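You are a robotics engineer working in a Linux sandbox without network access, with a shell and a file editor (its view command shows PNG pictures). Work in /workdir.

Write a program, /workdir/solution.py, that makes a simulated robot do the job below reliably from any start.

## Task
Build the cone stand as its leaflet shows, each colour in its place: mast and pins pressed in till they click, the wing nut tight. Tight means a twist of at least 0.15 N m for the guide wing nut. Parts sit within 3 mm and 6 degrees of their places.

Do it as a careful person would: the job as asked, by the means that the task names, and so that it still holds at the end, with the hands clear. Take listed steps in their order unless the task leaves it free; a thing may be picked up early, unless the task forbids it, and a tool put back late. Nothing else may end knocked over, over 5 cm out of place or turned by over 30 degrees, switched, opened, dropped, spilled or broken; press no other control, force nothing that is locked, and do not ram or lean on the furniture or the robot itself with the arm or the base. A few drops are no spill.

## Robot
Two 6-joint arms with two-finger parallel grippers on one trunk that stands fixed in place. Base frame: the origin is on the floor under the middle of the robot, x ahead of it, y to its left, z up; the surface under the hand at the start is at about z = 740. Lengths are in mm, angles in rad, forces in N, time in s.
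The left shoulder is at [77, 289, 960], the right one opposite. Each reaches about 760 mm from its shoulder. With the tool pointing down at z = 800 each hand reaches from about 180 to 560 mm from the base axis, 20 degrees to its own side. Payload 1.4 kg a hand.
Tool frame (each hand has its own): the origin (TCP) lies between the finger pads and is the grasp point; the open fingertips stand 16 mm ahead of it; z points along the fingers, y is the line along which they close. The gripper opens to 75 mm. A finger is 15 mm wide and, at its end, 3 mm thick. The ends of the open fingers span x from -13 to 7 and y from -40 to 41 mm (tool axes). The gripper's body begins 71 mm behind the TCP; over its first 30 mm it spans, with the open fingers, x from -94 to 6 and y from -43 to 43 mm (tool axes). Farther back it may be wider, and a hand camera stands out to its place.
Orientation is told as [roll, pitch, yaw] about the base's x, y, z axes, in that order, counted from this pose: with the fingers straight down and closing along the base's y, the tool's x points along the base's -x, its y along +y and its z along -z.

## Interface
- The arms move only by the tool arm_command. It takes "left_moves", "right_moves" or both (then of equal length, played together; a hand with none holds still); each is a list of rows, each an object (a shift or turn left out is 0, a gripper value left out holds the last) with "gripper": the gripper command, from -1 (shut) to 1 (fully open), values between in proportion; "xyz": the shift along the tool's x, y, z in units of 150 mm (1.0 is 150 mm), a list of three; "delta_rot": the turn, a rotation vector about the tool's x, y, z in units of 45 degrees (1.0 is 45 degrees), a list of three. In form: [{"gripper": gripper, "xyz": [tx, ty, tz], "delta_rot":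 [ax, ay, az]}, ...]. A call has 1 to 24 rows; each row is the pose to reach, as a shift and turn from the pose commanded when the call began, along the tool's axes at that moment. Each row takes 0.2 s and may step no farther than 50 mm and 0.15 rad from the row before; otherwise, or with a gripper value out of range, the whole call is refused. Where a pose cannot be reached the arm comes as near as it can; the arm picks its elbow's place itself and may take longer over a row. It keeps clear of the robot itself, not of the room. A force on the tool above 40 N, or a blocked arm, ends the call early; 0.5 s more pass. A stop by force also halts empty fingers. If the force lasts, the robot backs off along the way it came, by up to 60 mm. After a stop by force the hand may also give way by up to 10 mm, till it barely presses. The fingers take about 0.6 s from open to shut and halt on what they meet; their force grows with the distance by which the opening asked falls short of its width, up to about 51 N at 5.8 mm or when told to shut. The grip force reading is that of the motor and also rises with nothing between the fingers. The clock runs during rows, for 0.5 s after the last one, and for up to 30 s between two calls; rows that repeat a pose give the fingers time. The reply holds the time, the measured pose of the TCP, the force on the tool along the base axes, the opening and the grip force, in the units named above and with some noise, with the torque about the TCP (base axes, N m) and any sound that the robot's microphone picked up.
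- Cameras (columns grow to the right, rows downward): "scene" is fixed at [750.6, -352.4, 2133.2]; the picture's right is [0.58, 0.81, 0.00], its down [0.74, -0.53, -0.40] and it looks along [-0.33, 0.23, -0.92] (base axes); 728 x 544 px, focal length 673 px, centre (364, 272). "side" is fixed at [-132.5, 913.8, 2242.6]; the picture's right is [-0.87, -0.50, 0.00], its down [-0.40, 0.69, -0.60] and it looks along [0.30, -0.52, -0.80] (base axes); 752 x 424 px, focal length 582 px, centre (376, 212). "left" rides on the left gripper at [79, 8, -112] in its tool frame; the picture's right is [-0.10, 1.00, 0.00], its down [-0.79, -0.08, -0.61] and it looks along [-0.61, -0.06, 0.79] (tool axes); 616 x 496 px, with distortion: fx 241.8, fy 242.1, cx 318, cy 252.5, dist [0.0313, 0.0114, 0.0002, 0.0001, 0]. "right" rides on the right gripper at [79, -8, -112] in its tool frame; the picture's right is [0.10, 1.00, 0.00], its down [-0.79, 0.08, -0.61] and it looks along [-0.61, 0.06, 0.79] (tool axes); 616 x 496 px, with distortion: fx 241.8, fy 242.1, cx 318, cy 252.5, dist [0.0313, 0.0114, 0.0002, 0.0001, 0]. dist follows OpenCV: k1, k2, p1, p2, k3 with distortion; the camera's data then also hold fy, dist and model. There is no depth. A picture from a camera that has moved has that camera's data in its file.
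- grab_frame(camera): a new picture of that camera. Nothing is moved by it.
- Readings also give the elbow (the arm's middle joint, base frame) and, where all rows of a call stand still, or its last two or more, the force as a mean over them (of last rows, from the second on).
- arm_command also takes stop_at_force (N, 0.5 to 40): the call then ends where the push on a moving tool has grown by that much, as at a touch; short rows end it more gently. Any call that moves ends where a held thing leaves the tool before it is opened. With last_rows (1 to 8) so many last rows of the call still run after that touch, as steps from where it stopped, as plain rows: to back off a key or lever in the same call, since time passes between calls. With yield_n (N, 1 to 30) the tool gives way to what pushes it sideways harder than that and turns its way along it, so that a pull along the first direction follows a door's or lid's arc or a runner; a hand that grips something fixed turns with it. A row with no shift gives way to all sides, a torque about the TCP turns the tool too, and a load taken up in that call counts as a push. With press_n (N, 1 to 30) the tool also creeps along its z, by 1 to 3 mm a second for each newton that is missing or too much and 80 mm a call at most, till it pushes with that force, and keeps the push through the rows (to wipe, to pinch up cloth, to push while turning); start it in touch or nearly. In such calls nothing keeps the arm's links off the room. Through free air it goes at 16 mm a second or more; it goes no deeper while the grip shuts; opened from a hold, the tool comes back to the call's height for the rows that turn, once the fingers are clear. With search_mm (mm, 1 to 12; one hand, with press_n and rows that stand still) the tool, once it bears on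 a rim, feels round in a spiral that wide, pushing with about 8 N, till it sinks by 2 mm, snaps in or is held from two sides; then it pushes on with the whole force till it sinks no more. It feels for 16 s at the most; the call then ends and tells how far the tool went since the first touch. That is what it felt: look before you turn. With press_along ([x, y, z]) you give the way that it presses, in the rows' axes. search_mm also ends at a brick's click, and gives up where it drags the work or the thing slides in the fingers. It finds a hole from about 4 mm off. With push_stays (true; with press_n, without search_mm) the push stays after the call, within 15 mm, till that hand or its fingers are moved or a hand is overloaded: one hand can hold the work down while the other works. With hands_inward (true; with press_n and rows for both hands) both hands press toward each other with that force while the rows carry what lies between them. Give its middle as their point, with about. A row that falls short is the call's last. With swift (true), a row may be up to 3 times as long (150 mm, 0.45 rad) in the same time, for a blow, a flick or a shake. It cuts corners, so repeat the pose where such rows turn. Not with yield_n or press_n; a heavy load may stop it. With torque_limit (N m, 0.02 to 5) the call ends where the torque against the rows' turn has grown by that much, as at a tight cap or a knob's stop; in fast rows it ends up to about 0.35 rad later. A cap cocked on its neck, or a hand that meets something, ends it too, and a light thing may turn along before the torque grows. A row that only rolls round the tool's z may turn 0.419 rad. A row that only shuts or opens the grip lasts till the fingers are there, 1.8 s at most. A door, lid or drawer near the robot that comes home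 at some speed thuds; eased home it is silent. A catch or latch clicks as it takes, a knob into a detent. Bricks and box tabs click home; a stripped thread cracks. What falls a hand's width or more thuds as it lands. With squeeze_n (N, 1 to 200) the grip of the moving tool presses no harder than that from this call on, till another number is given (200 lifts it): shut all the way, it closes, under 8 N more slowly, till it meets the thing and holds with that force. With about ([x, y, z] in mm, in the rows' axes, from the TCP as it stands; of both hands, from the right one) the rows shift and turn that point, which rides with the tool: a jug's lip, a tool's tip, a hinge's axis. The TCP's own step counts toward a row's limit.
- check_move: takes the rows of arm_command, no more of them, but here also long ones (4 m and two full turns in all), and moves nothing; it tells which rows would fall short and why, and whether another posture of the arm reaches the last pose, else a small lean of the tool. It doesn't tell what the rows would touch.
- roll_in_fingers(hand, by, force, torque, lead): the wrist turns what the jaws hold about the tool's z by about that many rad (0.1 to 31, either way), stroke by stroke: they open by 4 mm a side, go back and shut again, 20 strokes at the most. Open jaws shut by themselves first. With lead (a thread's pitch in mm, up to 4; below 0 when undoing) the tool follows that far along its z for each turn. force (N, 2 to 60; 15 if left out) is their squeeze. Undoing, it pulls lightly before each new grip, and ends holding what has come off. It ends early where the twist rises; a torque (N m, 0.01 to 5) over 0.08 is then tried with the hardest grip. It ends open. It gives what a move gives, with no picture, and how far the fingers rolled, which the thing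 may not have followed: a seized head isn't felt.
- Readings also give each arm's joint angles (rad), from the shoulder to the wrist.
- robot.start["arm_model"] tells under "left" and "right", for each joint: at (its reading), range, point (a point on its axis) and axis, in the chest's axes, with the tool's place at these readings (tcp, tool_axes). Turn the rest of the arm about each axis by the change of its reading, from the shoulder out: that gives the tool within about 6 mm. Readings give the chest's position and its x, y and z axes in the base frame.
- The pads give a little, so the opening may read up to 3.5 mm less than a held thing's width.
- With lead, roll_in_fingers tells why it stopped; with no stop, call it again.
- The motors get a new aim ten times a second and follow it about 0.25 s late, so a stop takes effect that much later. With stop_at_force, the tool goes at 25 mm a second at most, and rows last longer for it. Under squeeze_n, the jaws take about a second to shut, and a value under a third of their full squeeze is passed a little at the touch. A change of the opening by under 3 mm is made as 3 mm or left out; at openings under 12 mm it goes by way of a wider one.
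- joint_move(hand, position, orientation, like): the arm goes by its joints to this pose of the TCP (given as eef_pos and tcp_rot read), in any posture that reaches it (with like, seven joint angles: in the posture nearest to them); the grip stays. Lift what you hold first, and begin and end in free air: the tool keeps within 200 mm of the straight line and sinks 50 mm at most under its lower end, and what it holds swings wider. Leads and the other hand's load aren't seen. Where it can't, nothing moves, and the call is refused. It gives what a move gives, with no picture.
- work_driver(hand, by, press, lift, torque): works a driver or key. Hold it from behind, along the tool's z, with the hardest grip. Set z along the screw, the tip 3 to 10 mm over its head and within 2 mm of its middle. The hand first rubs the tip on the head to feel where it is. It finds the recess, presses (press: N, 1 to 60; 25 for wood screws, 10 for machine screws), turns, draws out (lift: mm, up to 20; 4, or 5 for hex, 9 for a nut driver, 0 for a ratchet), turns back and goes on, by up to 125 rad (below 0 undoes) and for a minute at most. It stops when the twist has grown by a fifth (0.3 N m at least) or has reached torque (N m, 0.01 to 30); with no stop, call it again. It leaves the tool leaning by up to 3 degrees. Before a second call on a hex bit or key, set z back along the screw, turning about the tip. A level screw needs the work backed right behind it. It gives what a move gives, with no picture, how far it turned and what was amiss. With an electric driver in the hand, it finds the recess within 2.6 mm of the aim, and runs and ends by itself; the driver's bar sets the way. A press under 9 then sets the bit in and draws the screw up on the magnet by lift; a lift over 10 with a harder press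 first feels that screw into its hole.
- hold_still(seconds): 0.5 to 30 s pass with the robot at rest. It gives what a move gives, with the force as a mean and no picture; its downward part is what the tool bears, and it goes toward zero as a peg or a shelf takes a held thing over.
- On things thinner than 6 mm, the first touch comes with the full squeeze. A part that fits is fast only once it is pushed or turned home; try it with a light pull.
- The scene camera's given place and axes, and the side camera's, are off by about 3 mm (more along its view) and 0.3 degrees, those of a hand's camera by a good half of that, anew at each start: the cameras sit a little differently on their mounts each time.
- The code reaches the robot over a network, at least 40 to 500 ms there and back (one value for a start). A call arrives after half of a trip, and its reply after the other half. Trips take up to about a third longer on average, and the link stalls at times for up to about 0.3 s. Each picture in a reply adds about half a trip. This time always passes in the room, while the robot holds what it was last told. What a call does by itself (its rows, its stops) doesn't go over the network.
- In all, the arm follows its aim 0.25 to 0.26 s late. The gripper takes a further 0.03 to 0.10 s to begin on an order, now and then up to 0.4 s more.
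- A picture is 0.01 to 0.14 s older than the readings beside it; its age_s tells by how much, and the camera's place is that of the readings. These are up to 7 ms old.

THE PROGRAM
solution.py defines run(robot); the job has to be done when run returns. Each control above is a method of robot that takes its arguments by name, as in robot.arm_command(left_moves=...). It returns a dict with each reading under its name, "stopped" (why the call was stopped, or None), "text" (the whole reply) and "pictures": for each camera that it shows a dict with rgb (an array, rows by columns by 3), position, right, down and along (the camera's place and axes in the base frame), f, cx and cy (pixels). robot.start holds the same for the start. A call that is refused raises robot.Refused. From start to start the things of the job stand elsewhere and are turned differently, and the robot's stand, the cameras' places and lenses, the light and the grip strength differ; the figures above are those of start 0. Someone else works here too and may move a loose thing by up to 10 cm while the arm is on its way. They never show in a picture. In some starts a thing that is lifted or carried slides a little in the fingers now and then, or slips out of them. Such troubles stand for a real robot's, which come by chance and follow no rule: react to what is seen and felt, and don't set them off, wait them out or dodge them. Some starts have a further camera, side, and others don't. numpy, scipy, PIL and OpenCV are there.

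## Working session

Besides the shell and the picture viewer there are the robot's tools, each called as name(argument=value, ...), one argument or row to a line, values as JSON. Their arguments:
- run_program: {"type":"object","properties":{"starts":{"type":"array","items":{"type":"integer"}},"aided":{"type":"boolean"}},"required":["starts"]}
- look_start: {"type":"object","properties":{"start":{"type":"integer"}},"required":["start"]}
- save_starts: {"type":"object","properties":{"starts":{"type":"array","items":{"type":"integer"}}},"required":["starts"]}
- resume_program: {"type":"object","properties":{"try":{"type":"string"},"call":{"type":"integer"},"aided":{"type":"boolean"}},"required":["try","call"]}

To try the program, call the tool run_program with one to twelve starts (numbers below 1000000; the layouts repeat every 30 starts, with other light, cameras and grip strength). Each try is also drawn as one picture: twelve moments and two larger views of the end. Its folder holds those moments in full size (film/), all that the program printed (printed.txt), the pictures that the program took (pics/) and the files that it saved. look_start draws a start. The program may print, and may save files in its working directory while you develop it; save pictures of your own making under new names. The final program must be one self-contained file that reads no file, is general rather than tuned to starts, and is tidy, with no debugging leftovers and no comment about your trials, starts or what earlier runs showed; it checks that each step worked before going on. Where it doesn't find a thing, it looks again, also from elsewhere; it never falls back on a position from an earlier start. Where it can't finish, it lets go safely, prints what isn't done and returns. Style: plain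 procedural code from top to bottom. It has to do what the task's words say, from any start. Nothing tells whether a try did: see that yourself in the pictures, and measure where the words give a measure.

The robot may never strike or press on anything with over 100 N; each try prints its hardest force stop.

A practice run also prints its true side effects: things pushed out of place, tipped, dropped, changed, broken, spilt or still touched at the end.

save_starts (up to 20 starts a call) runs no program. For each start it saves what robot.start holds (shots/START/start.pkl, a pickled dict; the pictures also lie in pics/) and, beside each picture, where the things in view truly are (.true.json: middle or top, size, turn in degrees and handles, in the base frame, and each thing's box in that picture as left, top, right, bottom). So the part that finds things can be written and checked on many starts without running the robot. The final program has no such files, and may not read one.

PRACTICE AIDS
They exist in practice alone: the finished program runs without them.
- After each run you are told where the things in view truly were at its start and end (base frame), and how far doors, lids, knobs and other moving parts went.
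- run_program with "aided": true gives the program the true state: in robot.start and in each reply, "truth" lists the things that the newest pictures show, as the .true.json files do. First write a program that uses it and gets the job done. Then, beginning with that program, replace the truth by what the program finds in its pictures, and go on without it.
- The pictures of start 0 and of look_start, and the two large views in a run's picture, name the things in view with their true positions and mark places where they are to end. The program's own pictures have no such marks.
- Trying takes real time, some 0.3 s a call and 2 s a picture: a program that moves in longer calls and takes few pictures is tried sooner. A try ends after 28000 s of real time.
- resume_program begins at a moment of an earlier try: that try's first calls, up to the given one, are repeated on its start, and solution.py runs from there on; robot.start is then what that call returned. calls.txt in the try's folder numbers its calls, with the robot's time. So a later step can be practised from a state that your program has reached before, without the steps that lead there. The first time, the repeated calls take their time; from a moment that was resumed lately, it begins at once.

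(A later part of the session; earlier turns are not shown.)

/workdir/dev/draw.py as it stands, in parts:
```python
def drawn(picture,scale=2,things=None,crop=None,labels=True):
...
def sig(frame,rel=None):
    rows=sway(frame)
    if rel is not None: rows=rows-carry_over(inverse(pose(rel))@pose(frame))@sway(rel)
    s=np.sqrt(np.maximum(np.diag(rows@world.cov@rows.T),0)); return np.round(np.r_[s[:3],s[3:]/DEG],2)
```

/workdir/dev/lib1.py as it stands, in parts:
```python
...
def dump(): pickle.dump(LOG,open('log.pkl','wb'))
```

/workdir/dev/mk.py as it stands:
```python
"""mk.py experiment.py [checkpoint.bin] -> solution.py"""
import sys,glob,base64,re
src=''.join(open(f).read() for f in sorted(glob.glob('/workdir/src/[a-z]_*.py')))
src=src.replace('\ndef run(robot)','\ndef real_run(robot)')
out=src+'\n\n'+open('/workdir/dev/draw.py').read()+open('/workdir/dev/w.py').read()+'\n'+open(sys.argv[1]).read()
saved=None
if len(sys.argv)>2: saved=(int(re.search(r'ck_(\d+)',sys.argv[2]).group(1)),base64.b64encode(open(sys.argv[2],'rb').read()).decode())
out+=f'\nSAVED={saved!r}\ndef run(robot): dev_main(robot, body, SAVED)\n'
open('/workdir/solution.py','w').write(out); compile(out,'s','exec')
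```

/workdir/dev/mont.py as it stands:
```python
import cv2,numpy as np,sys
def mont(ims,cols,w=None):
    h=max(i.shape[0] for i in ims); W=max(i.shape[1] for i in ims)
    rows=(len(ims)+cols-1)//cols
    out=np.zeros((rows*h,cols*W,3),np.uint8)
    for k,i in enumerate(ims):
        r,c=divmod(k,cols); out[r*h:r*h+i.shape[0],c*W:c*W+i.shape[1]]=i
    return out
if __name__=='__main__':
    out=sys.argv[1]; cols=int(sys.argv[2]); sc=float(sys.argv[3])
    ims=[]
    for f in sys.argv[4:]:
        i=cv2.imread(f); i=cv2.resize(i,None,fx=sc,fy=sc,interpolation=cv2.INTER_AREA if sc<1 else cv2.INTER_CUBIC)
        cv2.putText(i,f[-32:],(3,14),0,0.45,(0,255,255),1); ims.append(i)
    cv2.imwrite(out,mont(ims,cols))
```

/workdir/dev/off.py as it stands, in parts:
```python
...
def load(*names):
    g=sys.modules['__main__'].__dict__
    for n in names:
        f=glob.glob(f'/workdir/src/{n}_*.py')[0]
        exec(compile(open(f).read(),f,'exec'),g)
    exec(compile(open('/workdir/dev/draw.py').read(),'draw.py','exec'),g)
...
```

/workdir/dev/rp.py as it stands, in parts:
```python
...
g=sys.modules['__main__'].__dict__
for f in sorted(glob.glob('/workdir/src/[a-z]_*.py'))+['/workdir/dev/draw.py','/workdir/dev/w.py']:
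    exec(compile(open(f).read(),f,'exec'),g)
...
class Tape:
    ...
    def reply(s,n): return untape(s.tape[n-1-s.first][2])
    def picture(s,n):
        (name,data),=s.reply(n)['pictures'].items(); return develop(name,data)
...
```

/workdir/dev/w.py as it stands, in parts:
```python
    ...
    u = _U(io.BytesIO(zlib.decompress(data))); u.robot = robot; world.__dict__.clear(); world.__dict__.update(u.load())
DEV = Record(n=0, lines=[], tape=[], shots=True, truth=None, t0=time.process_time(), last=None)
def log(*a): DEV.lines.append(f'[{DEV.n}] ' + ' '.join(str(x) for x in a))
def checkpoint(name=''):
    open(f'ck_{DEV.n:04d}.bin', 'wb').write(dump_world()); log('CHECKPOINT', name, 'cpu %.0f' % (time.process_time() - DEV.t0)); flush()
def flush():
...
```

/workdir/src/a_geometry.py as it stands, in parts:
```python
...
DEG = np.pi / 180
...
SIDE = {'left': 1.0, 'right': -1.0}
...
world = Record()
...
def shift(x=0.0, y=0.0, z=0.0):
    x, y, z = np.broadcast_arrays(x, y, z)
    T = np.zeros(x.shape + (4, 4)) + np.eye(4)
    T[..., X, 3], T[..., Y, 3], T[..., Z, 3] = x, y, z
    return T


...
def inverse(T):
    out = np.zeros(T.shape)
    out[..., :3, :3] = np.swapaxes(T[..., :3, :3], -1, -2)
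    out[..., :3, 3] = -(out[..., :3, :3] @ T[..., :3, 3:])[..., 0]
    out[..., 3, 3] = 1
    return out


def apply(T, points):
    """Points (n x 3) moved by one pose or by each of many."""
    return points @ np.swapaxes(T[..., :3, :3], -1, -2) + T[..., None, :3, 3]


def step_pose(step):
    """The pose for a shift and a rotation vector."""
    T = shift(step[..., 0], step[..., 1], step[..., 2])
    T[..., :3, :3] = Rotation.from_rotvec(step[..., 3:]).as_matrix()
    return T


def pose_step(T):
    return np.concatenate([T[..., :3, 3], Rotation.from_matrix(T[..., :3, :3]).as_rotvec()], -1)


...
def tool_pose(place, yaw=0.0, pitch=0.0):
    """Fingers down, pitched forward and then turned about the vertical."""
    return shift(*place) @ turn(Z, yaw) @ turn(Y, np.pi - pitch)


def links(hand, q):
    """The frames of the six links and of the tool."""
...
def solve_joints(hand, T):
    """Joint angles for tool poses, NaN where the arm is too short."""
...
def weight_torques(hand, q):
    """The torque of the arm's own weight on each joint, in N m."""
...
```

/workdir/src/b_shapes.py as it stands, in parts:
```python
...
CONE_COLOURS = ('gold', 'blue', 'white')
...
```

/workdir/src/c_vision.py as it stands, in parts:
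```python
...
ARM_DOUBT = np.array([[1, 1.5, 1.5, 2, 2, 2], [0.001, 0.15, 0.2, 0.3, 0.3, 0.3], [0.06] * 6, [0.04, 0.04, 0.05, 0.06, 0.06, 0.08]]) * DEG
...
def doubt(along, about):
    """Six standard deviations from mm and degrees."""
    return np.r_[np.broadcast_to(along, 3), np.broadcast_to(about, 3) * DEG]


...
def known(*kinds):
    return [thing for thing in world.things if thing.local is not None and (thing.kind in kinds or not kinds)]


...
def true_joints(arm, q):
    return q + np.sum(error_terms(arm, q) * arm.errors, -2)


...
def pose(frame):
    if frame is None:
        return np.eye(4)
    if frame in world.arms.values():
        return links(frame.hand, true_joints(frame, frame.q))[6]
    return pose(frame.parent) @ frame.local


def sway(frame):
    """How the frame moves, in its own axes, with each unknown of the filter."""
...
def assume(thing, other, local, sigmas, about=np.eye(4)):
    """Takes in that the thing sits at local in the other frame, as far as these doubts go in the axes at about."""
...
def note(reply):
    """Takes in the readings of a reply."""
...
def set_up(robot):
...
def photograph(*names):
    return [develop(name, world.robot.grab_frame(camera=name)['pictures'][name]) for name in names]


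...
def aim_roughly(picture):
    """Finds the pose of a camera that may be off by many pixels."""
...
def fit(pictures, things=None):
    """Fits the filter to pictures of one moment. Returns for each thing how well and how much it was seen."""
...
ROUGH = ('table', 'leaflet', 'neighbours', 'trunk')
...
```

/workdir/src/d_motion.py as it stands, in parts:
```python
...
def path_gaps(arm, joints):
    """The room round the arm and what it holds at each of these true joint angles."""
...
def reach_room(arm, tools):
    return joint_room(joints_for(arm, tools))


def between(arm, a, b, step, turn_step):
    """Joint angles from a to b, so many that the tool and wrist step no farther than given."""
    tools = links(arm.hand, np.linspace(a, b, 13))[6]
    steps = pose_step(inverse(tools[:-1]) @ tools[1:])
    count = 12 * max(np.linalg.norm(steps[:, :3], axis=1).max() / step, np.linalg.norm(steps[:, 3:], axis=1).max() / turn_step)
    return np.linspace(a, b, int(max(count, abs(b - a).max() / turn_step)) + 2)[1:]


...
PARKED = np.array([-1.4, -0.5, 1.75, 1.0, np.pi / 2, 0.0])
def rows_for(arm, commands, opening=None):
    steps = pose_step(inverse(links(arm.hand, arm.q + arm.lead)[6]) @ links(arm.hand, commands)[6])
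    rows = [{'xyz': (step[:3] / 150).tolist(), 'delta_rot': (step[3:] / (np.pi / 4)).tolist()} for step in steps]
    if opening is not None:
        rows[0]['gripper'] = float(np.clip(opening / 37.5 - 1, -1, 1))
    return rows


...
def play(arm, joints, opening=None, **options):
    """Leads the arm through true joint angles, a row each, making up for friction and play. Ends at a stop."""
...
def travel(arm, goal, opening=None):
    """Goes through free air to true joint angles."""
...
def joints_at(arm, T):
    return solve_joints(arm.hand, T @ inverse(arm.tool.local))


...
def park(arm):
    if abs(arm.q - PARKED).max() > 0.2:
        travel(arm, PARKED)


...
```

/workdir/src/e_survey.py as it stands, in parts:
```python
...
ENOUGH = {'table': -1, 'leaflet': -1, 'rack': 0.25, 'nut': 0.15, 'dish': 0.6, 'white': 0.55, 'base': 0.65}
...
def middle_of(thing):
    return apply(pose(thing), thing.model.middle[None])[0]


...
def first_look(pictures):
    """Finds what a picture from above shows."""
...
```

run_program(
  starts=[0],
)

```text
start 0: the program ran to its end; ended at 70 s after 18 calls; force stops 0; side effects: none; picture: runs/014_start0/film.png
truly, at the start (base frame, mm): stand base middle [431.0, -78.0, 762.0], turned -87.0 degrees; cone dish middle [235.0, 117.0, 748.0], turned 106.0 degrees; felt pad middle [313.0, -329.0, 760.0], turned 175.0 degrees; cone holder middle [568.0, -363.0, 765.0], turned -36.0 degrees; topstitch cone middle [370.0, 242.0, 798.0], turned -61.0 degrees; cone dish middle [352.0, 139.0, 748.0], turned -178.0 degrees; felt pad middle [307.0, -401.0, 760.0], turned 175.0 degrees; cone holder middle [205.0, -298.0, 773.0], turned -157.0 degrees; topstitch cone middle [570.0, 265.0, 798.0], turned -121.0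 degrees; cone dish middle [471.0, 130.0, 748.0], turned 180.0 degrees; felt pad middle [300.0, -472.0, 760.0], turned 175.0 degrees; cone holder middle [201.0, -472.0, 773.0], turned 108.0 degrees; topstitch cone middle [231.0, 228.0, 798.0], turned 128.0 degrees; mast collar middle [264.0, -235.0, 747.0], turned -93.0 degrees; thread guide middle [289.0, -95.0, 758.0], turned -90.0 degrees; brass washer middle [227.0, -393.0, 758.0], turned 175.0 degrees
truly, at the end (base frame, mm): stand base middle [431.0, -78.0, 762.0], turned -87.0 degrees; cone dish middle [235.0, 117.0, 748.0], turned 106.0 degrees; felt pad middle [313.0, -329.0, 760.0], turned 175.0 degrees; cone holder middle [568.0, -363.0, 765.0], turned -36.0 degrees; topstitch cone middle [370.0, 242.0, 798.0], turned -61.0 degrees; cone dish middle [352.0, 139.0, 748.0], turned -178.0 degrees; felt pad middle [307.0, -401.0, 760.0], turned 175.0 degrees; cone holder middle [205.0, -298.0, 773.0], turned -157.0 degrees; topstitch cone middle [570.0, 265.0, 798.0], turned -121.0 degrees; cone dish middle [471.0, 130.0, 748.0], turned 180.0 degrees; felt pad middle [300.0, -472.0, 760.0], turned 175.0 degrees; cone holder middle [201.0, -472.0, 773.0], turned 108.0 degrees; topstitch cone middle [231.0, 228.0, 798.0], turned 128.0 degrees; mast collar middle [264.0, -235.0, 747.0], turned -93.0 degrees; thread guide middle [289.0, -95.0, 758.0], turned -90.0 degrees; brass washer middle [227.0, -393.0, 758.0], turned 175.0 degrees
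", line 1409, in survey
    park(arm)
    ~~~~^^^^^
  File "solution.py", line 1282, in park
    travel(arm, PARKED)
    ~~~~~~^^^^^^^^^^^^^
  File "solution.py", line 1260, in travel
    if not play(arm, np.vstack([np.vstack([leg, leg[-1]]) for leg in legs]), opening)['stopped']:
           ~~~~^^^^^^^^^^^^^^^^^^^^^^^^^^^^^^^^^^^^^^^^^^^^^^^^^^^^^^^^^^^^^^^^^^^^^^
  File "solution.py", line 1247, in play
    reply = command(arm, np.array(commands), opening, **options)
  File "solution.py", line 1230, in command
    raise Trouble(f'a move of the {arm.hand} arm was refused ({refusal})')
<run_path>.Trouble: a move of the left arm was refused (row 1 steps farther than a row can; nothing moved)
```

```bash
cd /workdir; grep -v "fit scene" runs/014_start0/log.txt | cut -c1-200 | tail -n +5
```

```text
[6]     l 15  t 33.3 [263.7, 512.4, 1170.0] F [1.0, 0.8, 1.0] M [0.06, -0.12, 0.03] w 74.9 0.0
[7]     l 14  t 36.9 [410.5, 303.5, 1084.9] F [-4.8, 1.3, -6.1] M [-0.05, -0.07, 0.0] w 74.9 0.1
[8]     l 14  t 40.4 [344.2, 34.3, 998.3] F [-1.2, 2.4, -2.1] M [-0.01, -0.02, 0.03] w 74.9 0.1
[9]   fit left hold:0.14/5 nut:0.37/74
[10]     l 7  t 46.5 [338.7, 184.6, 888.3] F [0.9, -2.9, 0.6] M [0.1, 0.01, 0.0] w 74.9 0.1
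[11]   fit left hold:0.35/48 coll:0.19/11 nut:0.37/81 wash:0.45/8
[12]     l 13  t 53.5 [330.5, 159.7, 925.2] F [0.6, -0.4, 0.2] M [-0.06, 0.07, -0.07] w 74.9 0.0
[13]     l 13  t 56.9 [449.0, 199.4, 905.3] F [-3.5, 0.4, -0.5] M [-0.03, 0.08, -0.03] w 74.9 0.1
[14]   fit left gold:0.42/44 nut:0.22/125
[15]     l 17  t 64.0 [339.3, -95.6, 857.2] F [-4.2, 8.2, -1.4] M [-0.07, 0.05, -0.02] w 74.9 0.0
[16]   fit left boar:0.41/57 rack:0.46/304 guid:0.36/303 hold:0.00/26 dish:0.51/110 dish:0.43/12 dish:0.43/33 nut:0.32/65
[16]   fit left guid:0.88/305
[16]   fit left guid:0.88/306
[17]     l 18  t 70.0 [341.0, -76.8, 925.0] F [2.6, -2.3, -0.4] M [0.02, -0.04, 0.0] w 74.9 0.0
[18] REFUSED arm_command row 1 steps farther than a row can; nothing moved
[18] Traceback (most recent call last):
  File "solution.py", line 1228, in command
    reply = note(world.robot.arm_command(**{arm.hand + '_moves': rows_for(arm, commands, opening)}, **options))
                 ~~~~~~~~~~~~~~~~~~~~~~~^^^^^^^^^^^^^^^^^^^^^^^^^^^^^^^^^^^^^^^^^^^^^^^^^^^^^^^^^^^^^^^^^^^^^^
  File "solution.py", line 1650, in call
    try: rep = getattr(s.r, name)(**k)
               ~~~~~~~~~~~~~~~~~~^^^^^
           ~~~~~~~~~~~~^^
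Refused: row 1 steps farther than a row can; nothing moved

During handling of the above exception, another exception occurred:

Traceback (most recent call last):
  File "solution.py", line 1676, in dev_main
    body(spy)
    ~~~~^^^^^
  File "solution.py", line 1686, in body
    set_up(robot); survey(); list_things(); checkpoint('survey')
                   ~~~~~~^^
  File "solution.py", line 1409, in survey
    park(arm)
    ~~~~^^^^^
  File "solution.py", line 1282, in park
    travel(arm, PARKED)
    ~~~~~~^^^^^^^^^^^^^
  File "solution.py", line 1260, in travel
    if not play(arm, np.vstack([np.vstack([leg, leg[-1]]) for leg in legs]), opening)['stopped']:
           ~~~~^^^^^^^^^^^^^^^^^^^^^^^^^^^^^^^^^^^^^^^^^^^^^^^^^^^^^^^^^^^^^^^^^^^^^^
  File "solution.py", line 1247, in play
    reply = command(arm, np.array(commands), opening, **options)
  File "solution.py", line 1230, in command
    raise Trouble(f'a move of the {arm.hand} arm was refused ({refusal})')
<run_path>.Trouble: a move of the left arm was refused (row 1 steps farther than a row can; nothing moved)

[18] CHECKPOINT end cpu 30
```

```bash
cd /workdir; cd runs/014_start0; python3 ../../dev/mont.py /tmp/m.png 2 0.8 o0009_left.jpg o0016_left.jpg; grep "fit scene" log.txt | tail -3
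```

```text
[5]   fit scene whit:0.80/106
[5]   fit scene coll:0.87/35
[5]   fit scene nut:0.51/26
```

View /tmp/m.png

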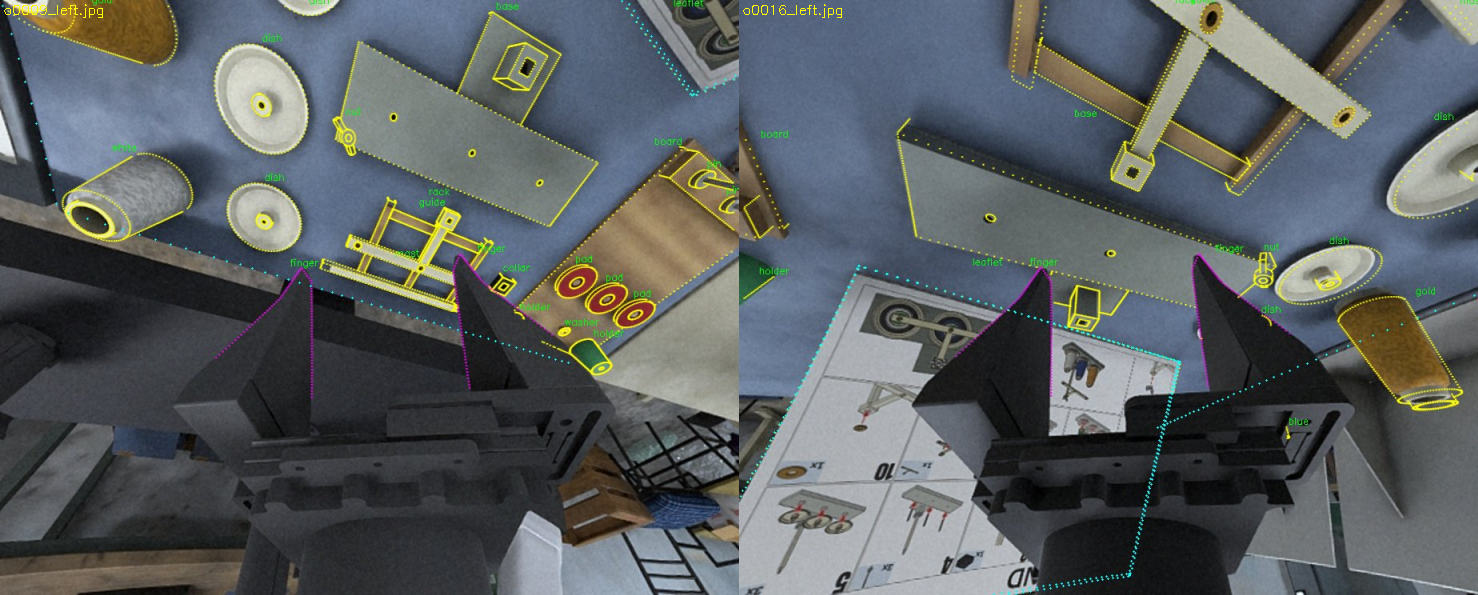

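```bash
cd /workdir; python3 - <<'E'
p='src/d_motion.py'; s=open(p).read()
s=s.replace('''    steps = pose_step(inverse(links(arm.hand, arm.q + arm.lead)[6]) @ links(arm.hand, commands)[6])
    rows =''','''    """The rows of a call for these joint angles. Steps that are too long for one row are halved."""
    chain = np.vstack([arm.q + arm.lead, commands])
    tools = links(arm.hand, chain)[6]
    steps = pose_step(inverse(tools[:-1]) @ tools[1:])
    long = (np.linalg.norm(steps[:, :3], axis=1) > 48) | (np.linalg.norm(steps[:, 3:], axis=1) > 0.145)
    commands = np.insert(commands, np.flatnonzero(long), (chain[:-1] + chain[1:])[long] / 2, 0)
    steps = pose_step(inverse(tools[0]) @ links(arm.hand, commands)[6])
    rows =''')
open(p,'w').write(s)
p='dev/w.py'; s=open(p).read()
s=s.replace("'cpu %.0f' % (time.process_time() - DEV.t0))","'cpu %.0f wall %.0f' % (time.process_time() - DEV.t0, time.time() - DEV.w0))").replace("last=None)","last=None, w0=time.time())")
open(p,'w').write(s)
E
cat > dev/x2.py <<'E'
def body(robot):
    set_up(robot)
    for arm in world.arms.values():
        start = true_joints(arm, arm.q); folded = np.r_[start[0], PARKED[1:]]
        play(arm, np.vstack([between(arm, start, folded, 36, 0.11), between(arm, folded, PARKED, 36, 0.11)]))
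    ENOUGH['nut']=2
    first_look(photograph('scene')); checkpoint('first')
    rng=np.random.default_rng(1)
    for hand,arm in world.arms.items():
        s=SIDE[hand]; goals=[]
        while len(goals)<26:
            T=tool_pose((rng.uniform(230,560),s*rng.uniform(-100,400),rng.uniform(830,1020)),rng.uniform(-110,60)*s*DEG,rng.uniform(-20,85)*DEG)
            if reach_room(arm,T)<.06: continue
            q=joints_at(arm,T)
            if path_gaps(arm,q[None])[0]<39: continue
            v=inverse(T@world.cameras[hand].local); pts=apply(v,np.array([middle_of(t) for t in known() if t.kind not in ROUGH+('pin','washer')]))
            ok=(pts[:,2]>0)&(abs(pts[:,0])<1.1*pts[:,2])&(pts[:,1]>-.9*pts[:,2])&(pts[:,1]<0.05*pts[:,2])
            if ok.sum()>=5: goals.append(q)
        while goals:
            q=goals.pop(int(np.argmin([np.linalg.norm(g-arm.q) for g in goals])))
            try: travel(arm,q)
            except Trouble as e: log(e); continue
            robot.grab_frame(camera=hand)
        checkpoint(hand)
        if hand=='left': park(arm)
E
python3 dev/mk.py dev/x2.py
```

```text
(no output)
```

run_program(
  starts=[0],
  aided=true,
)

```text
start 0: the program ran to its end; ended at 188 s after 114 calls; force stops 0; side effects: none; picture: runs/015_start0/film.png
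truly, at the start (base frame, mm): stand base middle [431.0, -78.0, 762.0], turned -87.0 degrees; cone dish middle [235.0, 117.0, 748.0], turned 106.0 degrees; felt pad middle [313.0, -329.0, 760.0], turned 175.0 degrees; cone holder middle [568.0, -363.0, 765.0], turned -36.0 degrees; topstitch cone middle [370.0, 242.0, 798.0], turned -61.0 degrees; cone dish middle [352.0, 139.0, 748.0], turned -178.0 degrees; felt pad middle [307.0, -401.0, 760.0], turned 175.0 degrees; cone holder middle [205.0, -298.0, 773.0], turned -157.0 degrees; topstitch cone middle [570.0, 265.0, 798.0], turned -121.0 degrees; cone dish middle [471.0, 130.0, 748.0], turned 180.0 degrees; felt pad middle [300.0, -472.0, 760.0], turned 175.0 degrees; cone holder middle [201.0, -472.0, 773.0], turned 108.0 degrees; topstitch cone middle [231.0, 228.0, 798.0], turned 128.0 degrees; mast collar middle [264.0, -235.0, 747.0], turned -93.0 degrees; thread guide middle [289.0, -95.0, 758.0], turned -90.0 degrees; brass washer middle [227.0, -393.0, 758.0], turned 175.0 degrees
truly, at the end (base frame, mm): stand base middle [431.0, -78.0, 762.0], turned -87.0 degrees; cone dish middle [235.0, 117.0, 748.0], turned 106.0 degrees; felt pad middle [313.0, -329.0, 760.0], turned 175.0 degrees; cone holder middle [568.0, -363.0, 765.0], turned -36.0 degrees; topstitch cone middle [370.0, 242.0, 798.0], turned -61.0 degrees; cone dish middle [352.0, 139.0, 748.0], turned -178.0 degrees; felt pad middle [307.0, -401.0, 760.0], turned 175.0 degrees; cone holder middle [205.0, -298.0, 773.0], turned -157.0 degrees; topstitch cone middle [570.0, 265.0, 798.0], turned -121.0 degrees; cone dish middle [471.0, 130.0, 748.0], turned 180.0 degrees; felt pad middle [300.0, -472.0, 760.0], turned 175.0 degrees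; cone holder middle [201.0, -472.0, 773.0], turned 108.0 degrees; topstitch cone middle [231.0, 228.0, 798.0], turned 128.0 degrees; mast collar middle [264.0, -235.0, 747.0], turned -93.0 degrees; thread guide middle [289.0, -95.0, 758.0], turned -90.0 degrees; brass washer middle [227.0, -393.0, 758.0], turned 175.0 degrees
```

```bash
cd /workdir; grep -E "CHECK|Trace|REFU|no free" runs/015_start0/log.txt | cut -c1-200
```

```text
[5] CHECKPOINT first cpu 20 wall 43
[58] CHECKPOINT left cpu 23 wall 207
[114] CHECKPOINT right cpu 25 wall 377
[114] CHECKPOINT end cpu 25 wall 377
```

```bash
cd /workdir; cat > dev/c10.py <<'E'
import sys; sys.path.insert(0,'/workdir/dev'); import rp
run=sys.argv[1]
t=ck(run+'/ck_0005.bin'); DEV.shots=False
tr=t.reply(5)['truth']
def pin(thing,centre,local):
    T=pose(thing); d=np.array(centre)-apply(T,np.array([local]))[0]; d[2]=0
    if np.linalg.norm(d)<25: assume(thing,None,shift(*d)@T,doubt((.35,.35,50),90),shift(*local)); return d
for x in tr:
    ks={'stand base':['base'],'cone dish':['dish'],'cone holder':['holder'],'topstitch cone':CONE_COLOURS,'felt pad':['pad'],'mast collar':['collar'],'thread guide':['guide']}.get(x['name'],[])
    for th in known(*ks) if ks else []:
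        pin(th,x['centre'],{'base':(30,0,0),'guide':(-36,0,0)}.get(th.kind,(0,0,0)))
ARM_DOUBT[3]=np.array([.25,.25,.25,.3,.3,.3])*DEG
for arm in world.arms.values():
    r=slice(arm.slot.stop-6,arm.slot.stop); world.cov[r,r]=np.diag(ARM_DOUBT[3]**2)
data=[]
for n in range(6,len(t.tape)+1):
    name,k,r=t.tape[n-1]
    if name!='grab_frame':
        h='left' if 'left_moves' in k else 'right'; arm=world.arms[h]
        base=links(h,arm.q+0)[6]
        rows=np.array([np.r_[np.array(x['xyz'])*150,np.array(x['delta_rot'])*np.pi/4] for x in k[h+'_moves']])
        note(r); qe=arm.q.copy(); continue
    p=t.picture(n); arm=world.arms[p.name]; dq=(arm.q-qe)/DEG
    aim_roughly(p); pre=pose(p.camera); v=fit([p]); v=fit([p]) if np.linalg.norm(pose_step(inverse(pre)@pose(p.camera))[3:])>.5*DEG else v
    q=sum(a*b for x,(a,b) in v.items() if x.kind!='finger')/sum(b for x,(a,b) in v.items() if x.kind!='finger')
    rows=sway(p.camera); C=rows@world.cov@rows.T
    print(n,p.name,'q %.2f'%q,'creep %.2f'%abs(dq).max(),sig(p.camera),arm.q)
    cv2.imwrite(f'/tmp/rp/c{n:03d}.jpg',drawn(p,1.5))
    data.append((p.name,arm.q.copy(),arm.slack.copy(),pose(p.camera),C,q,p.camera.mount))
pickle.dump(data,open('/workdir/dev/c10.pkl','wb'))
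E
OMP_NUM_THREADS=1 python3 dev/c10.py /workdir/runs/015_start0
```

```text
8 left q 0.85 creep 0.12 [0.4  0.48 0.33 0.08 0.05 0.04] [ 0.44 -0.15  2.13  0.7   1.58  0.01]
10 left q 0.83 creep 0.09 [0.58 0.53 0.41 0.08 0.05 0.05] [ 0.62 -0.52  2.24  0.65  1.52 -0.04]
12 left q 0.86 creep 0.11 [0.68 0.77 0.59 0.09 0.06 0.09] [ 0.58 -0.17  2.24  0.16  1.25 -0.25]
14 left q 0.86 creep 0.09 [0.82 0.94 0.74 0.11 0.09 0.1 ] [ 0.86  0.12  2.07 -0.06  1.62  0.04]
16 left q 0.86 creep 0.09 [0.49 0.48 0.29 0.07 0.06 0.05] [0.78 0.15 1.8  0.85 1.59 0.06]
18 left q 0.81 creep 0.11 [0.32 0.44 0.25 0.07 0.04 0.03] [0.56 0.06 1.91 1.11 1.57 0.12]
20 left q 0.86 creep 0.00 [0.64 0.59 0.37 0.07 0.07 0.07] [ 0.83 -0.01  1.73  1.14  1.52 -0.17]
22 left q 0.86 creep 0.11 [0.62 0.55 0.31 0.07 0.07 0.06] [ 0.79  0.22  1.48  1.31  1.56 -0.11]
24 left q 0.86 creep 0.20 [0.72 0.62 0.36 0.07 0.08 0.07] [ 0.65  0.13  1.53  1.38  1.53 -0.51]
26 left q 0.86 creep 0.13 [0.67 0.55 0.44 0.07 0.09 0.08] [ 1.09  0.46  1.4   1.08  1.56 -0.08]
28 left q 0.85 creep 0.09 [0.39 0.36 0.26 0.06 0.06 0.05] [ 0.87  0.68  1.27  0.92  1.52 -0.2 ]
30 left q 0.82 creep 0.10 [0.35 0.29 0.22 0.05 0.05 0.06] [ 0.91  0.71  1.34  0.64  1.42 -0.35]
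32 left q 0.85 creep 0.14 [0.57 0.52 0.39 0.07 0.08 0.08] [ 0.83  0.82  0.89  1.26  1.5  -0.49]
34 left q 0.86 creep 0.09 [0.64 0.77 0.51 0.09 0.07 0.07] [ 0.93  0.49  0.98  1.45  1.3  -0.97]
36 left q 0.79 creep 0.10 [0.58 0.57 0.33 0.07 0.07 0.06] [ 0.56  0.17  1.5   1.44  1.62 -1.36]
38 left q 0.85 creep 0.05 [0.43 0.38 0.31 0.05 0.05 0.06] [ 0.77  0.24  1.88  0.61  1.21 -0.71]
40 left q 0.81 creep 0.12 [0.31 0.26 0.27 0.04 0.04 0.07] [ 0.5  -0.21  2.47  0.52  1.08 -0.95]
42 left q 0.80 creep 0.07 [0.25 0.27 0.16 0.05 0.03 0.02] [0.77 0.26 2.04 0.71 1.64 0.62]
44 left q 0.80 creep 0.14 [0.29 0.32 0.2  0.07 0.04 0.03] [0.82 0.19 2.11 0.56 1.8  0.8 ]
46 left q 0.84 creep 0.14 [0.38 0.38 0.26 0.07 0.05 0.04] [ 0.9  -0.04  2.13  0.73  1.97  0.89]
48 left q 0.84 creep 0.18 [0.46 0.52 0.4  0.07 0.05 0.05] [ 0.87 -0.39  2.05  0.88  2.02  0.59]
50 left q 0.85 creep 0.13 [0.52 0.51 0.37 0.08 0.05 0.04] [0.93 0.24 1.42 1.12 1.93 0.78]
52 left q 0.85 creep 0.09 [0.72 0.44 0.43 0.05 0.08 0.08] [1.12 0.53 1.02 1.32 1.61 0.18]
54 left q 0.83 creep 0.06 [0.48 0.53 0.28 0.09 0.07 0.05] [0.95 0.36 1.63 1.13 1.83 1.64]
56 left q 0.83 creep 0.10 [0.46 0.4  0.26 0.08 0.07 0.06] [0.86 0.11 1.99 0.99 1.99 1.54]
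58 left q 0.82 creep 0.14 [0.5  0.53 0.36 0.09 0.07 0.07] [ 0.99 -0.11  2.07  1.23  2.14  1.73]
63 right q 0.81 creep 0.14 [0.33 0.38 0.21 0.07 0.05 0.04] [ 0.05 -0.04  2.27  0.81  1.53 -0.45]
65 right q 0.82 creep 0.13 [0.44 0.5  0.34 0.08 0.07 0.07] [ 0.52  0.04  2.16  0.46  1.36 -0.4 ]
67 right q 0.78 creep 0.13 [0.41 0.48 0.35 0.07 0.07 0.07] [ 0.43  0.31  1.9   0.46  1.3  -0.53]
69 right q 0.81 creep 0.16 [0.59 0.53 0.38 0.08 0.08 0.09] [ 0.35  0.08  2.08  0.64  1.08 -0.98]
71 right q 0.80 creep 0.17 [0.67 0.72 0.5  0.07 0.06 0.08] [-0.29  0.03  1.93  1.    0.52 -1.4 ]
73 right q 0.78 creep 0.15 [0.59 0.85 0.55 0.08 0.07 0.09] [-0.1   0.57  1.39  1.1   0.57 -1.53]
75 right q 0.77 creep 0.10 [0.67 0.75 0.34 0.09 0.08 0.08] [ 0.14  0.24  1.49  1.39  1.23 -1.64]
77 right q 0.78 creep 0.10 [0.61 0.62 0.31 0.09 0.08 0.06] [ 0.27  0.02  1.79  1.3   1.63 -1.6 ]
79 right q 0.75 creep 0.16 [0.4  0.36 0.2  0.07 0.07 0.04] [ 0.11  0.1   2.22  0.75  1.74 -1.77]
81 right q 0.78 creep 0.16 [0.5  0.47 0.39 0.07 0.06 0.06] [-0.27  0.12  1.6   1.27  1.3  -1.1 ]
83 right q 0.80 creep 0.07 [0.39 0.52 0.22 0.08 0.05 0.03] [ 0.53  0.25  1.78  1.41  1.59 -0.04]
85 right q 0.80 creep 0.32 [0.51 0.45 0.28 0.08 0.09 0.06] [0.75 0.58 1.36 1.15 1.57 0.26]
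87 right q 0.80 creep 0.24 [0.54 0.39 0.26 0.07 0.08 0.06] [0.97 0.4  1.56 0.85 1.76 0.58]
89 right q 0.80 creep 0.20 [0.35 0.44 0.22 0.08 0.05 0.04] [0.85 0.01 2.07 0.75 1.7  0.44]
91 right q 0.78 creep 0.14 [0.49 0.56 0.37 0.08 0.06 0.07] [ 0.93 -0.39  2.35  0.39  1.57 -0.01]
93 right q 0.79 creep 0.27 [0.57 0.48 0.38 0.07 0.07 0.07] [ 0.83 -0.23  2.38  0.09  1.62  0.04]
95 right q 0.77 creep 0.06 [0.35 0.29 0.2  0.07 0.05 0.05] [ 0.3  -0.03  2.52 -0.03  1.41 -0.19]
97 right q 0.80 creep 0.26 [0.43 0.51 0.39 0.07 0.06 0.07] [ 0.17 -0.63  2.71  0.09  1.03 -0.37]
99 right q 0.81 creep 0.14 [0.49 0.44 0.41 0.07 0.06 0.06] [-0.43 -0.26  2.42  0.3   0.64 -0.79]
101 right q 0.84 creep 0.22 [0.44 0.83 0.6  0.11 0.07 0.08] [ 0.12  0.61  1.62  0.43  0.36 -1.09]
104 right q 0.81 creep 0.16 [0.37 0.46 0.23 0.08 0.05 0.03] [0.28 0.35 1.68 1.21 1.44 0.75]
106 right q 0.83 creep 0.15 [0.48 0.51 0.28 0.09 0.07 0.05] [0.19 0.08 1.89 1.09 1.69 1.22]
108 right q 0.86 creep 0.29 [0.61 0.7  0.47 0.1  0.08 0.07] [0.36 0.24 1.46 1.29 1.94 1.25]
110 right q 0.85 creep 0.19 [0.55 0.67 0.47 0.1  0.08 0.07] [0.23 0.54 1.1  1.41 1.65 1.12]
112 right q 0.82 creep 0.22 [0.7  0.71 0.56 0.11 0.1  0.09] [-0.1   0.34  1.26  1.34  1.78  0.91]
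114 right q 0.85 creep 0.30 [0.47 0.48 0.33 0.08 0.06 0.06] [ 0.76 -0.28  2.18  0.93  2.16  1.09]
```

```bash
cd /workdir; cat > dev/c11.py <<'E'
import sys; sys.path.insert(0,'/workdir/dev'); import rp
from scipy.optimize import least_squares
data=pickle.load(open('/workdir/dev/c10.pkl','rb'))
def go(h,feats,prior,show_=False,root_=False):
    D=[d for d in data if d[0]==h]; q=np.array([d[1] for d in D]); sl=np.array([d[2] for d in D]); P=np.array([d[3] for d in D]); mount=D[0][6]
    W=np.array([np.linalg.cholesky(np.linalg.inv(d[4]+np.diag(doubt(.2,.03)**2))).T for d in D])
    F=np.stack([f(h,q,sl) for f in feats],1); k=len(feats); pr=np.array(prior)[:,None]*np.ones(6)*DEG
    def res(x,raw=False):
        e=(F*x[12:].reshape(k,6)).sum(1)
        T=step_pose(x[6:12])@links(h,q+e)[6]@step_pose(x[:6])@mount
        r=pose_step(inverse(P)@T)
        if raw: return r,e
        return np.r_[np.einsum('nij,nj->ni',W,r).ravel(),x[12:]/pr.ravel(),x[:6]/doubt(3,1.5),x[6:12]/(doubt(3,.3) if root_ else doubt(.01,.001))]
    s=least_squares(res,np.zeros(12+6*k),x_scale='jac'); r,e=res(s.x,True)
    print(h,'chi %.0f'%(2*s.cost),'rms',r[:,:3].std(0),r[:,3:].std(0)/DEG,'tool',s.x[:3],s.x[3:6]/DEG, *(('root',s.x[6:9],s.x[9:12]/DEG) if root_ else ()))
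    if show_: print(s.x[12:].reshape(k,6)/DEG)
    return q,e,solve_joints(h,inverse(step_pose(s.x[6:12]))@P@inverse(step_pose(s.x[:6])@mount))-q
one=lambda h,q,s:1+0*q; sag=lambda h,q,s:weight_torques(h,q); pl=lambda h,q,s:-s; lin=lambda h,q,s:q-np.array([.4,.2,1.7,.9,1.57,0]); sq=lambda h,q,s:lin(h,q,s)**2
sg=lambda h,q,s:np.tanh(weight_torques(h,q)/.1)
for h in SIDE:
    print('base'); go(h,[one,sag,pl],[2,.3,.1],True)
    print('root'); go(h,[one,sag,pl],[2,.3,.1],False,True)
    print('lin'); go(h,[one,sag,pl,lin],[2,.3,.1,1],True)
    print('sq'); go(h,[one,sag,pl,lin,sq],[2,.3,.1,1,1],True)
    print('sg'); go(h,[one,sag,pl,sg],[2,.3,.1,.3],True)
E
OMP_NUM_THREADS=1 python3 dev/c11.py
```

```text
base
left chi 2271 rms [1.25 1.55 1.71] [0.2  0.19 0.34] tool [ 0.4  -0.32 -4.14] [-0.47 -0.22  0.14]
[[ 0.38 -2.67  2.39 -3.09 -1.19 -0.15]
 [ 0.    0.17 -0.07  0.44  1.67 -0.01]
 [ 0.13  0.02  0.   -0.06  0.01  0.06]]
root
left chi 290 rms [0.8  0.67 0.45] [0.08 0.13 0.09] tool [-0.14  0.36 -2.51] [ 0.01 -0.1   0.27] root [ 3.55  2.6  -0.84] [ 0.17 -0.83 -0.14]
lin
left chi 2103 rms [1.25 1.58 1.69] [0.18 0.19 0.32] tool [ 0.12 -0.43 -4.99] [-0.46 -0.26  0.15]
[[ 0.45 -5.08  3.85 -3.43 -1.15 -0.12]
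 [ 0.    0.54 -0.33  0.86  0.18 -0.  ]
 [ 0.13  0.05  0.02 -0.03 -0.01  0.07]
 [-0.13 -2.54  0.32  0.61 -0.8   0.03]]
sq
left chi 1913 rms [1.26 1.48 1.72] [0.17 0.2  0.3 ] tool [ 0.19 -0.26 -5.15] [-0.49 -0.28  0.14]
[[ 0.66 -4.09  3.62 -3.48 -1.19 -0.16]
 [ 0.    0.39 -0.28  0.84  0.11 -0.  ]
 [ 0.15  0.04  0.   -0.02  0.02  0.07]
 [-1.28 -1.5   0.29  0.64 -0.85 -0.04]
 [ 1.51  0.13 -0.2   0.26  0.54  0.13]]
sg
left chi 2184 rms [1.18 1.47 1.74] [0.18 0.18 0.34] tool [ 0.4  -0.41 -3.81] [-0.45 -0.24  0.15]
[[ 0.39 -2.65  2.62 -2.97 -1.14 -0.13]
 [ 0.    0.17 -0.13  0.6   0.11 -0.01]
 [ 0.13  0.02  0.01 -0.04 -0.01  0.06]
 [-0.   -0.06  0.06 -0.14  0.37 -0.09]]
base
right chi 1047 rms [0.73 0.91 1.02] [0.14 0.15 0.17] tool [ 2.64  0.68 -2.36] [-0.11 -0.03  0.11]
[[-0.63  0.4  -2.6   1.09 -0.84  0.44]
 [ 0.    0.05  0.36  0.3  -0.11 -0.  ]
 [ 0.24  0.11 -0.01 -0.02  0.19  0.1 ]]
root
right chi 256 rms [0.57 0.44 0.45] [0.1  0.07 0.08] tool [ 2.35  1.37 -3.34] [-0.07  0.02  0.13] root [11.49 -3.56 -5.09] [-0.1  -0.64  0.54]
lin
right chi 969 rms [0.71 0.98 0.93] [0.14 0.16 0.18] tool [ 2.89  0.8  -2.15] [-0.09 -0.05  0.08]
[[-0.68  2.17 -3.74  1.29 -0.88  0.42]
 [ 0.   -0.2   0.57  0.04  0.45 -0.  ]
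 [ 0.22  0.12 -0.03 -0.02  0.18  0.09]
 [-0.16  1.88 -0.14 -0.3   0.17 -0.02]]
sq
right chi 877 rms [0.62 0.98 0.87] [0.13 0.16 0.17] tool [ 2.9   0.72 -2.12] [-0.09 -0.09  0.08]
[[-0.67  1.72 -3.58  1.3  -0.85  0.39]
 [ 0.   -0.14  0.54  0.2   0.19 -0.  ]
 [ 0.23  0.07 -0.06 -0.04  0.15  0.09]
 [-0.17  1.3  -0.08 -0.27 -0.13  0.02]
 [ 0.1  -0.09 -0.12 -0.22 -0.19  0.07]]
sg
right chi 1026 rms [0.72 0.89 0.99] [0.13 0.15 0.17] tool [ 2.64  0.67 -2.38] [-0.12 -0.03  0.12]
[[-0.63  0.4  -2.61  1.06 -0.84  0.44]
 [-0.    0.05  0.38  0.23 -0.41 -0.  ]
 [ 0.24  0.1  -0.02 -0.03  0.18  0.09]
 [-0.    0.01 -0.06  0.06  0.09 -0.03]]
```

```bash
cd /workdir; cat > dev/c12.py <<'E'
import sys; sys.path.insert(0,'/workdir/dev'); import rp
from scipy.optimize import least_squares
data=pickle.load(open('/workdir/dev/c10.pkl','rb'))
def go(h,root,linkerr=0.001,linkrot=0.0001,feats=(),show_=False):
    D=[d for d in data if d[0]==h]; q=np.array([d[1] for d in D]); sl=np.array([d[2] for d in D]); P=np.array([d[3] for d in D]); mount=D[0][6]
    W=np.array([np.linalg.cholesky(np.linalg.inv(d[4]+np.diag(doubt(.2,.03)**2))).T for d in D])
    fs=[(one,2),(sag,.3),(pl,.1)]+list(feats)
    F=np.stack([f(h,q,sl) for f,_ in fs],1); k=len(fs); pr=np.array([p for _,p in fs])[:,None]*np.ones(6)*DEG
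    S=shift(60,300*SIDE[h],960)
    def res(x,raw=False):
        e=(F*x[42:].reshape(k,6)).sum(1); L=links(h,q+e); T=L[0]
        for j in range(1,6): T=T@step_pose(x[6+6*j:12+6*j])@inverse(L[j-1])@L[j]
        T=S@step_pose(x[6:12])@inverse(S)@T@inverse(L[5])@L[6]@step_pose(x[:6])@mount
        r=pose_step(inverse(P)@T)
        if raw: return r,e
        return np.r_[np.einsum('nij,nj->ni',W,r).ravel(),x[42:]/pr.ravel(),x[:6]/doubt(3,1.5),x[6:12]/root,x[12:42]/np.tile(doubt(linkerr,linkrot),5)]
    s=least_squares(res,np.zeros(42+6*k),x_scale='jac'); r,e=res(s.x,True)
    print('  ',h,'chi %.0f'%(2*s.cost),'rms',r[:,:3].std(0),r[:,3:].std(0)/DEG,'tool',s.x[:3],s.x[3:6]/DEG,'root',s.x[6:9],s.x[9:12]/DEG)
    if show_: print(s.x[42:].reshape(k,6)/DEG)
    if linkerr>.1 or linkrot>.1: print(s.x[12:42].reshape(5,6)/doubt(1,1))
one=lambda h,q,s:1+0*q; sag=lambda h,q,s:weight_torques(h,q); pl=lambda h,q,s:-s; lin=lambda h,q,s:q-np.array([.4,.2,1.7,.9,1.57,0]); sq=lambda h,q,s:lin(h,q,s)**2
for name,a in (('shift',(doubt(10,.001),)),('rot',(doubt(.01,1),)),('both',(doubt(10,1),.001,.0001,(),True)),('links',(doubt(10,1),1.5,.0001)),('linkrot',(doubt(10,1),.001,.3)),('lin',(doubt(10,1),.001,.0001,[(lin,1)],True))):
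    print(name)
    for h in SIDE: go(h,*a)
E
OMP_NUM_THREADS=1 python3 dev/c12.py
```

```text
shift
   left chi 801 rms [0.91 0.67 0.65] [0.1  0.21 0.16] tool [-0.58  0.37 -3.56] [-0.   -0.17  0.33] root [-9.58 -1.65 -0.15] [ 0. -0.  0.]
   right chi 633 rms [0.8  0.84 0.75] [0.15 0.14 0.21] tool [ 2.69  1.34 -3.26] [-0.01 -0.03  0.09] root [ 4.01 -0.83 -2.41] [-0. -0. -0.]
rot
   left chi 1545 rms [0.96 1.32 1.44] [0.13 0.18 0.23] tool [ 0.9  -0.15 -3.54] [-0.4  -0.15  0.08] root [-0.01 -0.01  0.  ] [ 0.48 -0.74 -0.05]
   right chi 608 rms [0.86 0.82 0.85] [0.13 0.08 0.09] tool [ 2.42  0.56 -2.15] [-0.2   0.04  0.16] root [ 0.01 -0.   -0.  ] [-0.   -0.74 -0.12]
both
   left chi 280 rms [0.8  0.68 0.44] [0.08 0.13 0.09] tool [-0.13  0.36 -2.5 ] [ 0.01 -0.09  0.27] root [-9.71 -0.31  0.81] [ 0.15 -0.87  0.11]
[[-0.42 -0.54  0.79 -3.06 -1.57 -0.6 ]
 [ 0.    0.08  0.    0.35  1.11  0.  ]
 [ 0.15  0.01  0.01  0.01  0.06  0.02]]
   right chi 228 rms [0.57 0.45 0.44] [0.1  0.07 0.08] tool [ 2.32  1.39 -3.39] [-0.07  0.03  0.13] root [ 3.59 -1.43 -4.17] [-0.09 -0.68 -0.08]
[[-0.32  0.2  -0.42  1.66 -1.11  0.7 ]
 [-0.    0.05 -0.04  0.44  0.72  0.  ]
 [ 0.19  0.07  0.04  0.04  0.11  0.07]]
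links
   left chi 266 rms [0.76 0.62 0.44] [0.07 0.12 0.09] tool [ 0.04  0.34 -1.23] [-0.01 -0.11  0.27] root [-10.17  -0.29   0.04] [ 0.17 -0.9   0.11]
[[ 0.58 -0.11  0.    0.   -0.    0.  ]
 [-0.15 -0.11  0.02  0.   -0.   -0.  ]
 [ 0.47 -0.11  0.05 -0.    0.   -0.  ]
 [-0.16 -0.11 -1.62  0.   -0.    0.  ]
 [-0.16  0.31  0.85  0.   -0.   -0.  ]]
   right chi 213 rms [0.47 0.47 0.39] [0.1  0.07 0.07] tool [ 2.28  1.4  -2.71] [-0.06  0.03  0.13] root [ 3.43 -1.17 -3.59] [-0.11 -0.69 -0.08]
[[ 0.48 -0.06 -0.08  0.    0.   -0.  ]
 [ 0.09 -0.06 -0.96  0.    0.    0.  ]
 [-0.16 -0.06 -0.4  -0.   -0.    0.  ]
 [ 0.1  -0.06 -0.69 -0.    0.    0.  ]
 [ 0.1  -0.68  0.23 -0.    0.    0.  ]]
linkrot
   left chi 219 rms [0.69 0.62 0.42] [0.07 0.1  0.08] tool [ 0.12  0.39 -2.39] [-0.03 -0.01  0.27] root [-9.46 -0.5   1.02] [-0.07 -0.97  0.05]
[[-0.   -0.    0.    0.09 -0.01  0.  ]
 [-0.   -0.    0.   -0.11 -0.01 -0.01]
 [ 0.   -0.   -0.   -0.31  0.02 -0.05]
 [ 0.   -0.   -0.    0.15 -0.07  0.01]
 [ 0.    0.    0.    0.03 -0.01 -0.09]]
   right chi 212 rms [0.57 0.44 0.44] [0.1  0.07 0.07] tool [ 2.3   1.39 -3.56] [-0.09  0.02  0.11] root [ 3.65 -1.08 -4.32] [-0.13 -0.71 -0.08]
[[ 0.   -0.   -0.    0.08  0.   -0.01]
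 [ 0.   -0.   -0.   -0.02  0.    0.07]
 [-0.   -0.    0.   -0.01 -0.01 -0.02]
 [ 0.   -0.   -0.    0.49  0.04  0.12]
 [ 0.   -0.    0.   -0.03  0.02 -0.02]]
lin
   left chi 259 rms [0.78 0.69 0.47] [0.08 0.12 0.1 ] tool [-0.13  0.36 -2.14] [ 0.01 -0.11  0.26] root [-9.97  0.04  0.77] [ 0.14 -0.89  0.09]
[[-0.37 -0.29  0.41 -2.93 -1.55 -0.59]
 [ 0.    0.06  0.04  0.29  0.26  0.  ]
 [ 0.15  0.02  0.02  0.01  0.06  0.02]
 [-0.13  0.18  0.01 -0.07 -0.49 -0.01]]
   right chi 218 rms [0.53 0.51 0.42] [0.11 0.07 0.08] tool [ 2.37  1.41 -3.37] [-0.07  0.01  0.13] root [ 3.59 -1.43 -3.55] [-0.11 -0.69 -0.08]
[[-0.32  0.7  -0.36  1.52 -1.12  0.71]
 [-0.   -0.02 -0.03  0.48  0.3   0.  ]
 [ 0.19  0.07  0.04  0.04  0.11  0.08]
 [-0.02  0.36 -0.12 -0.02 -0.19  0.  ]]
```

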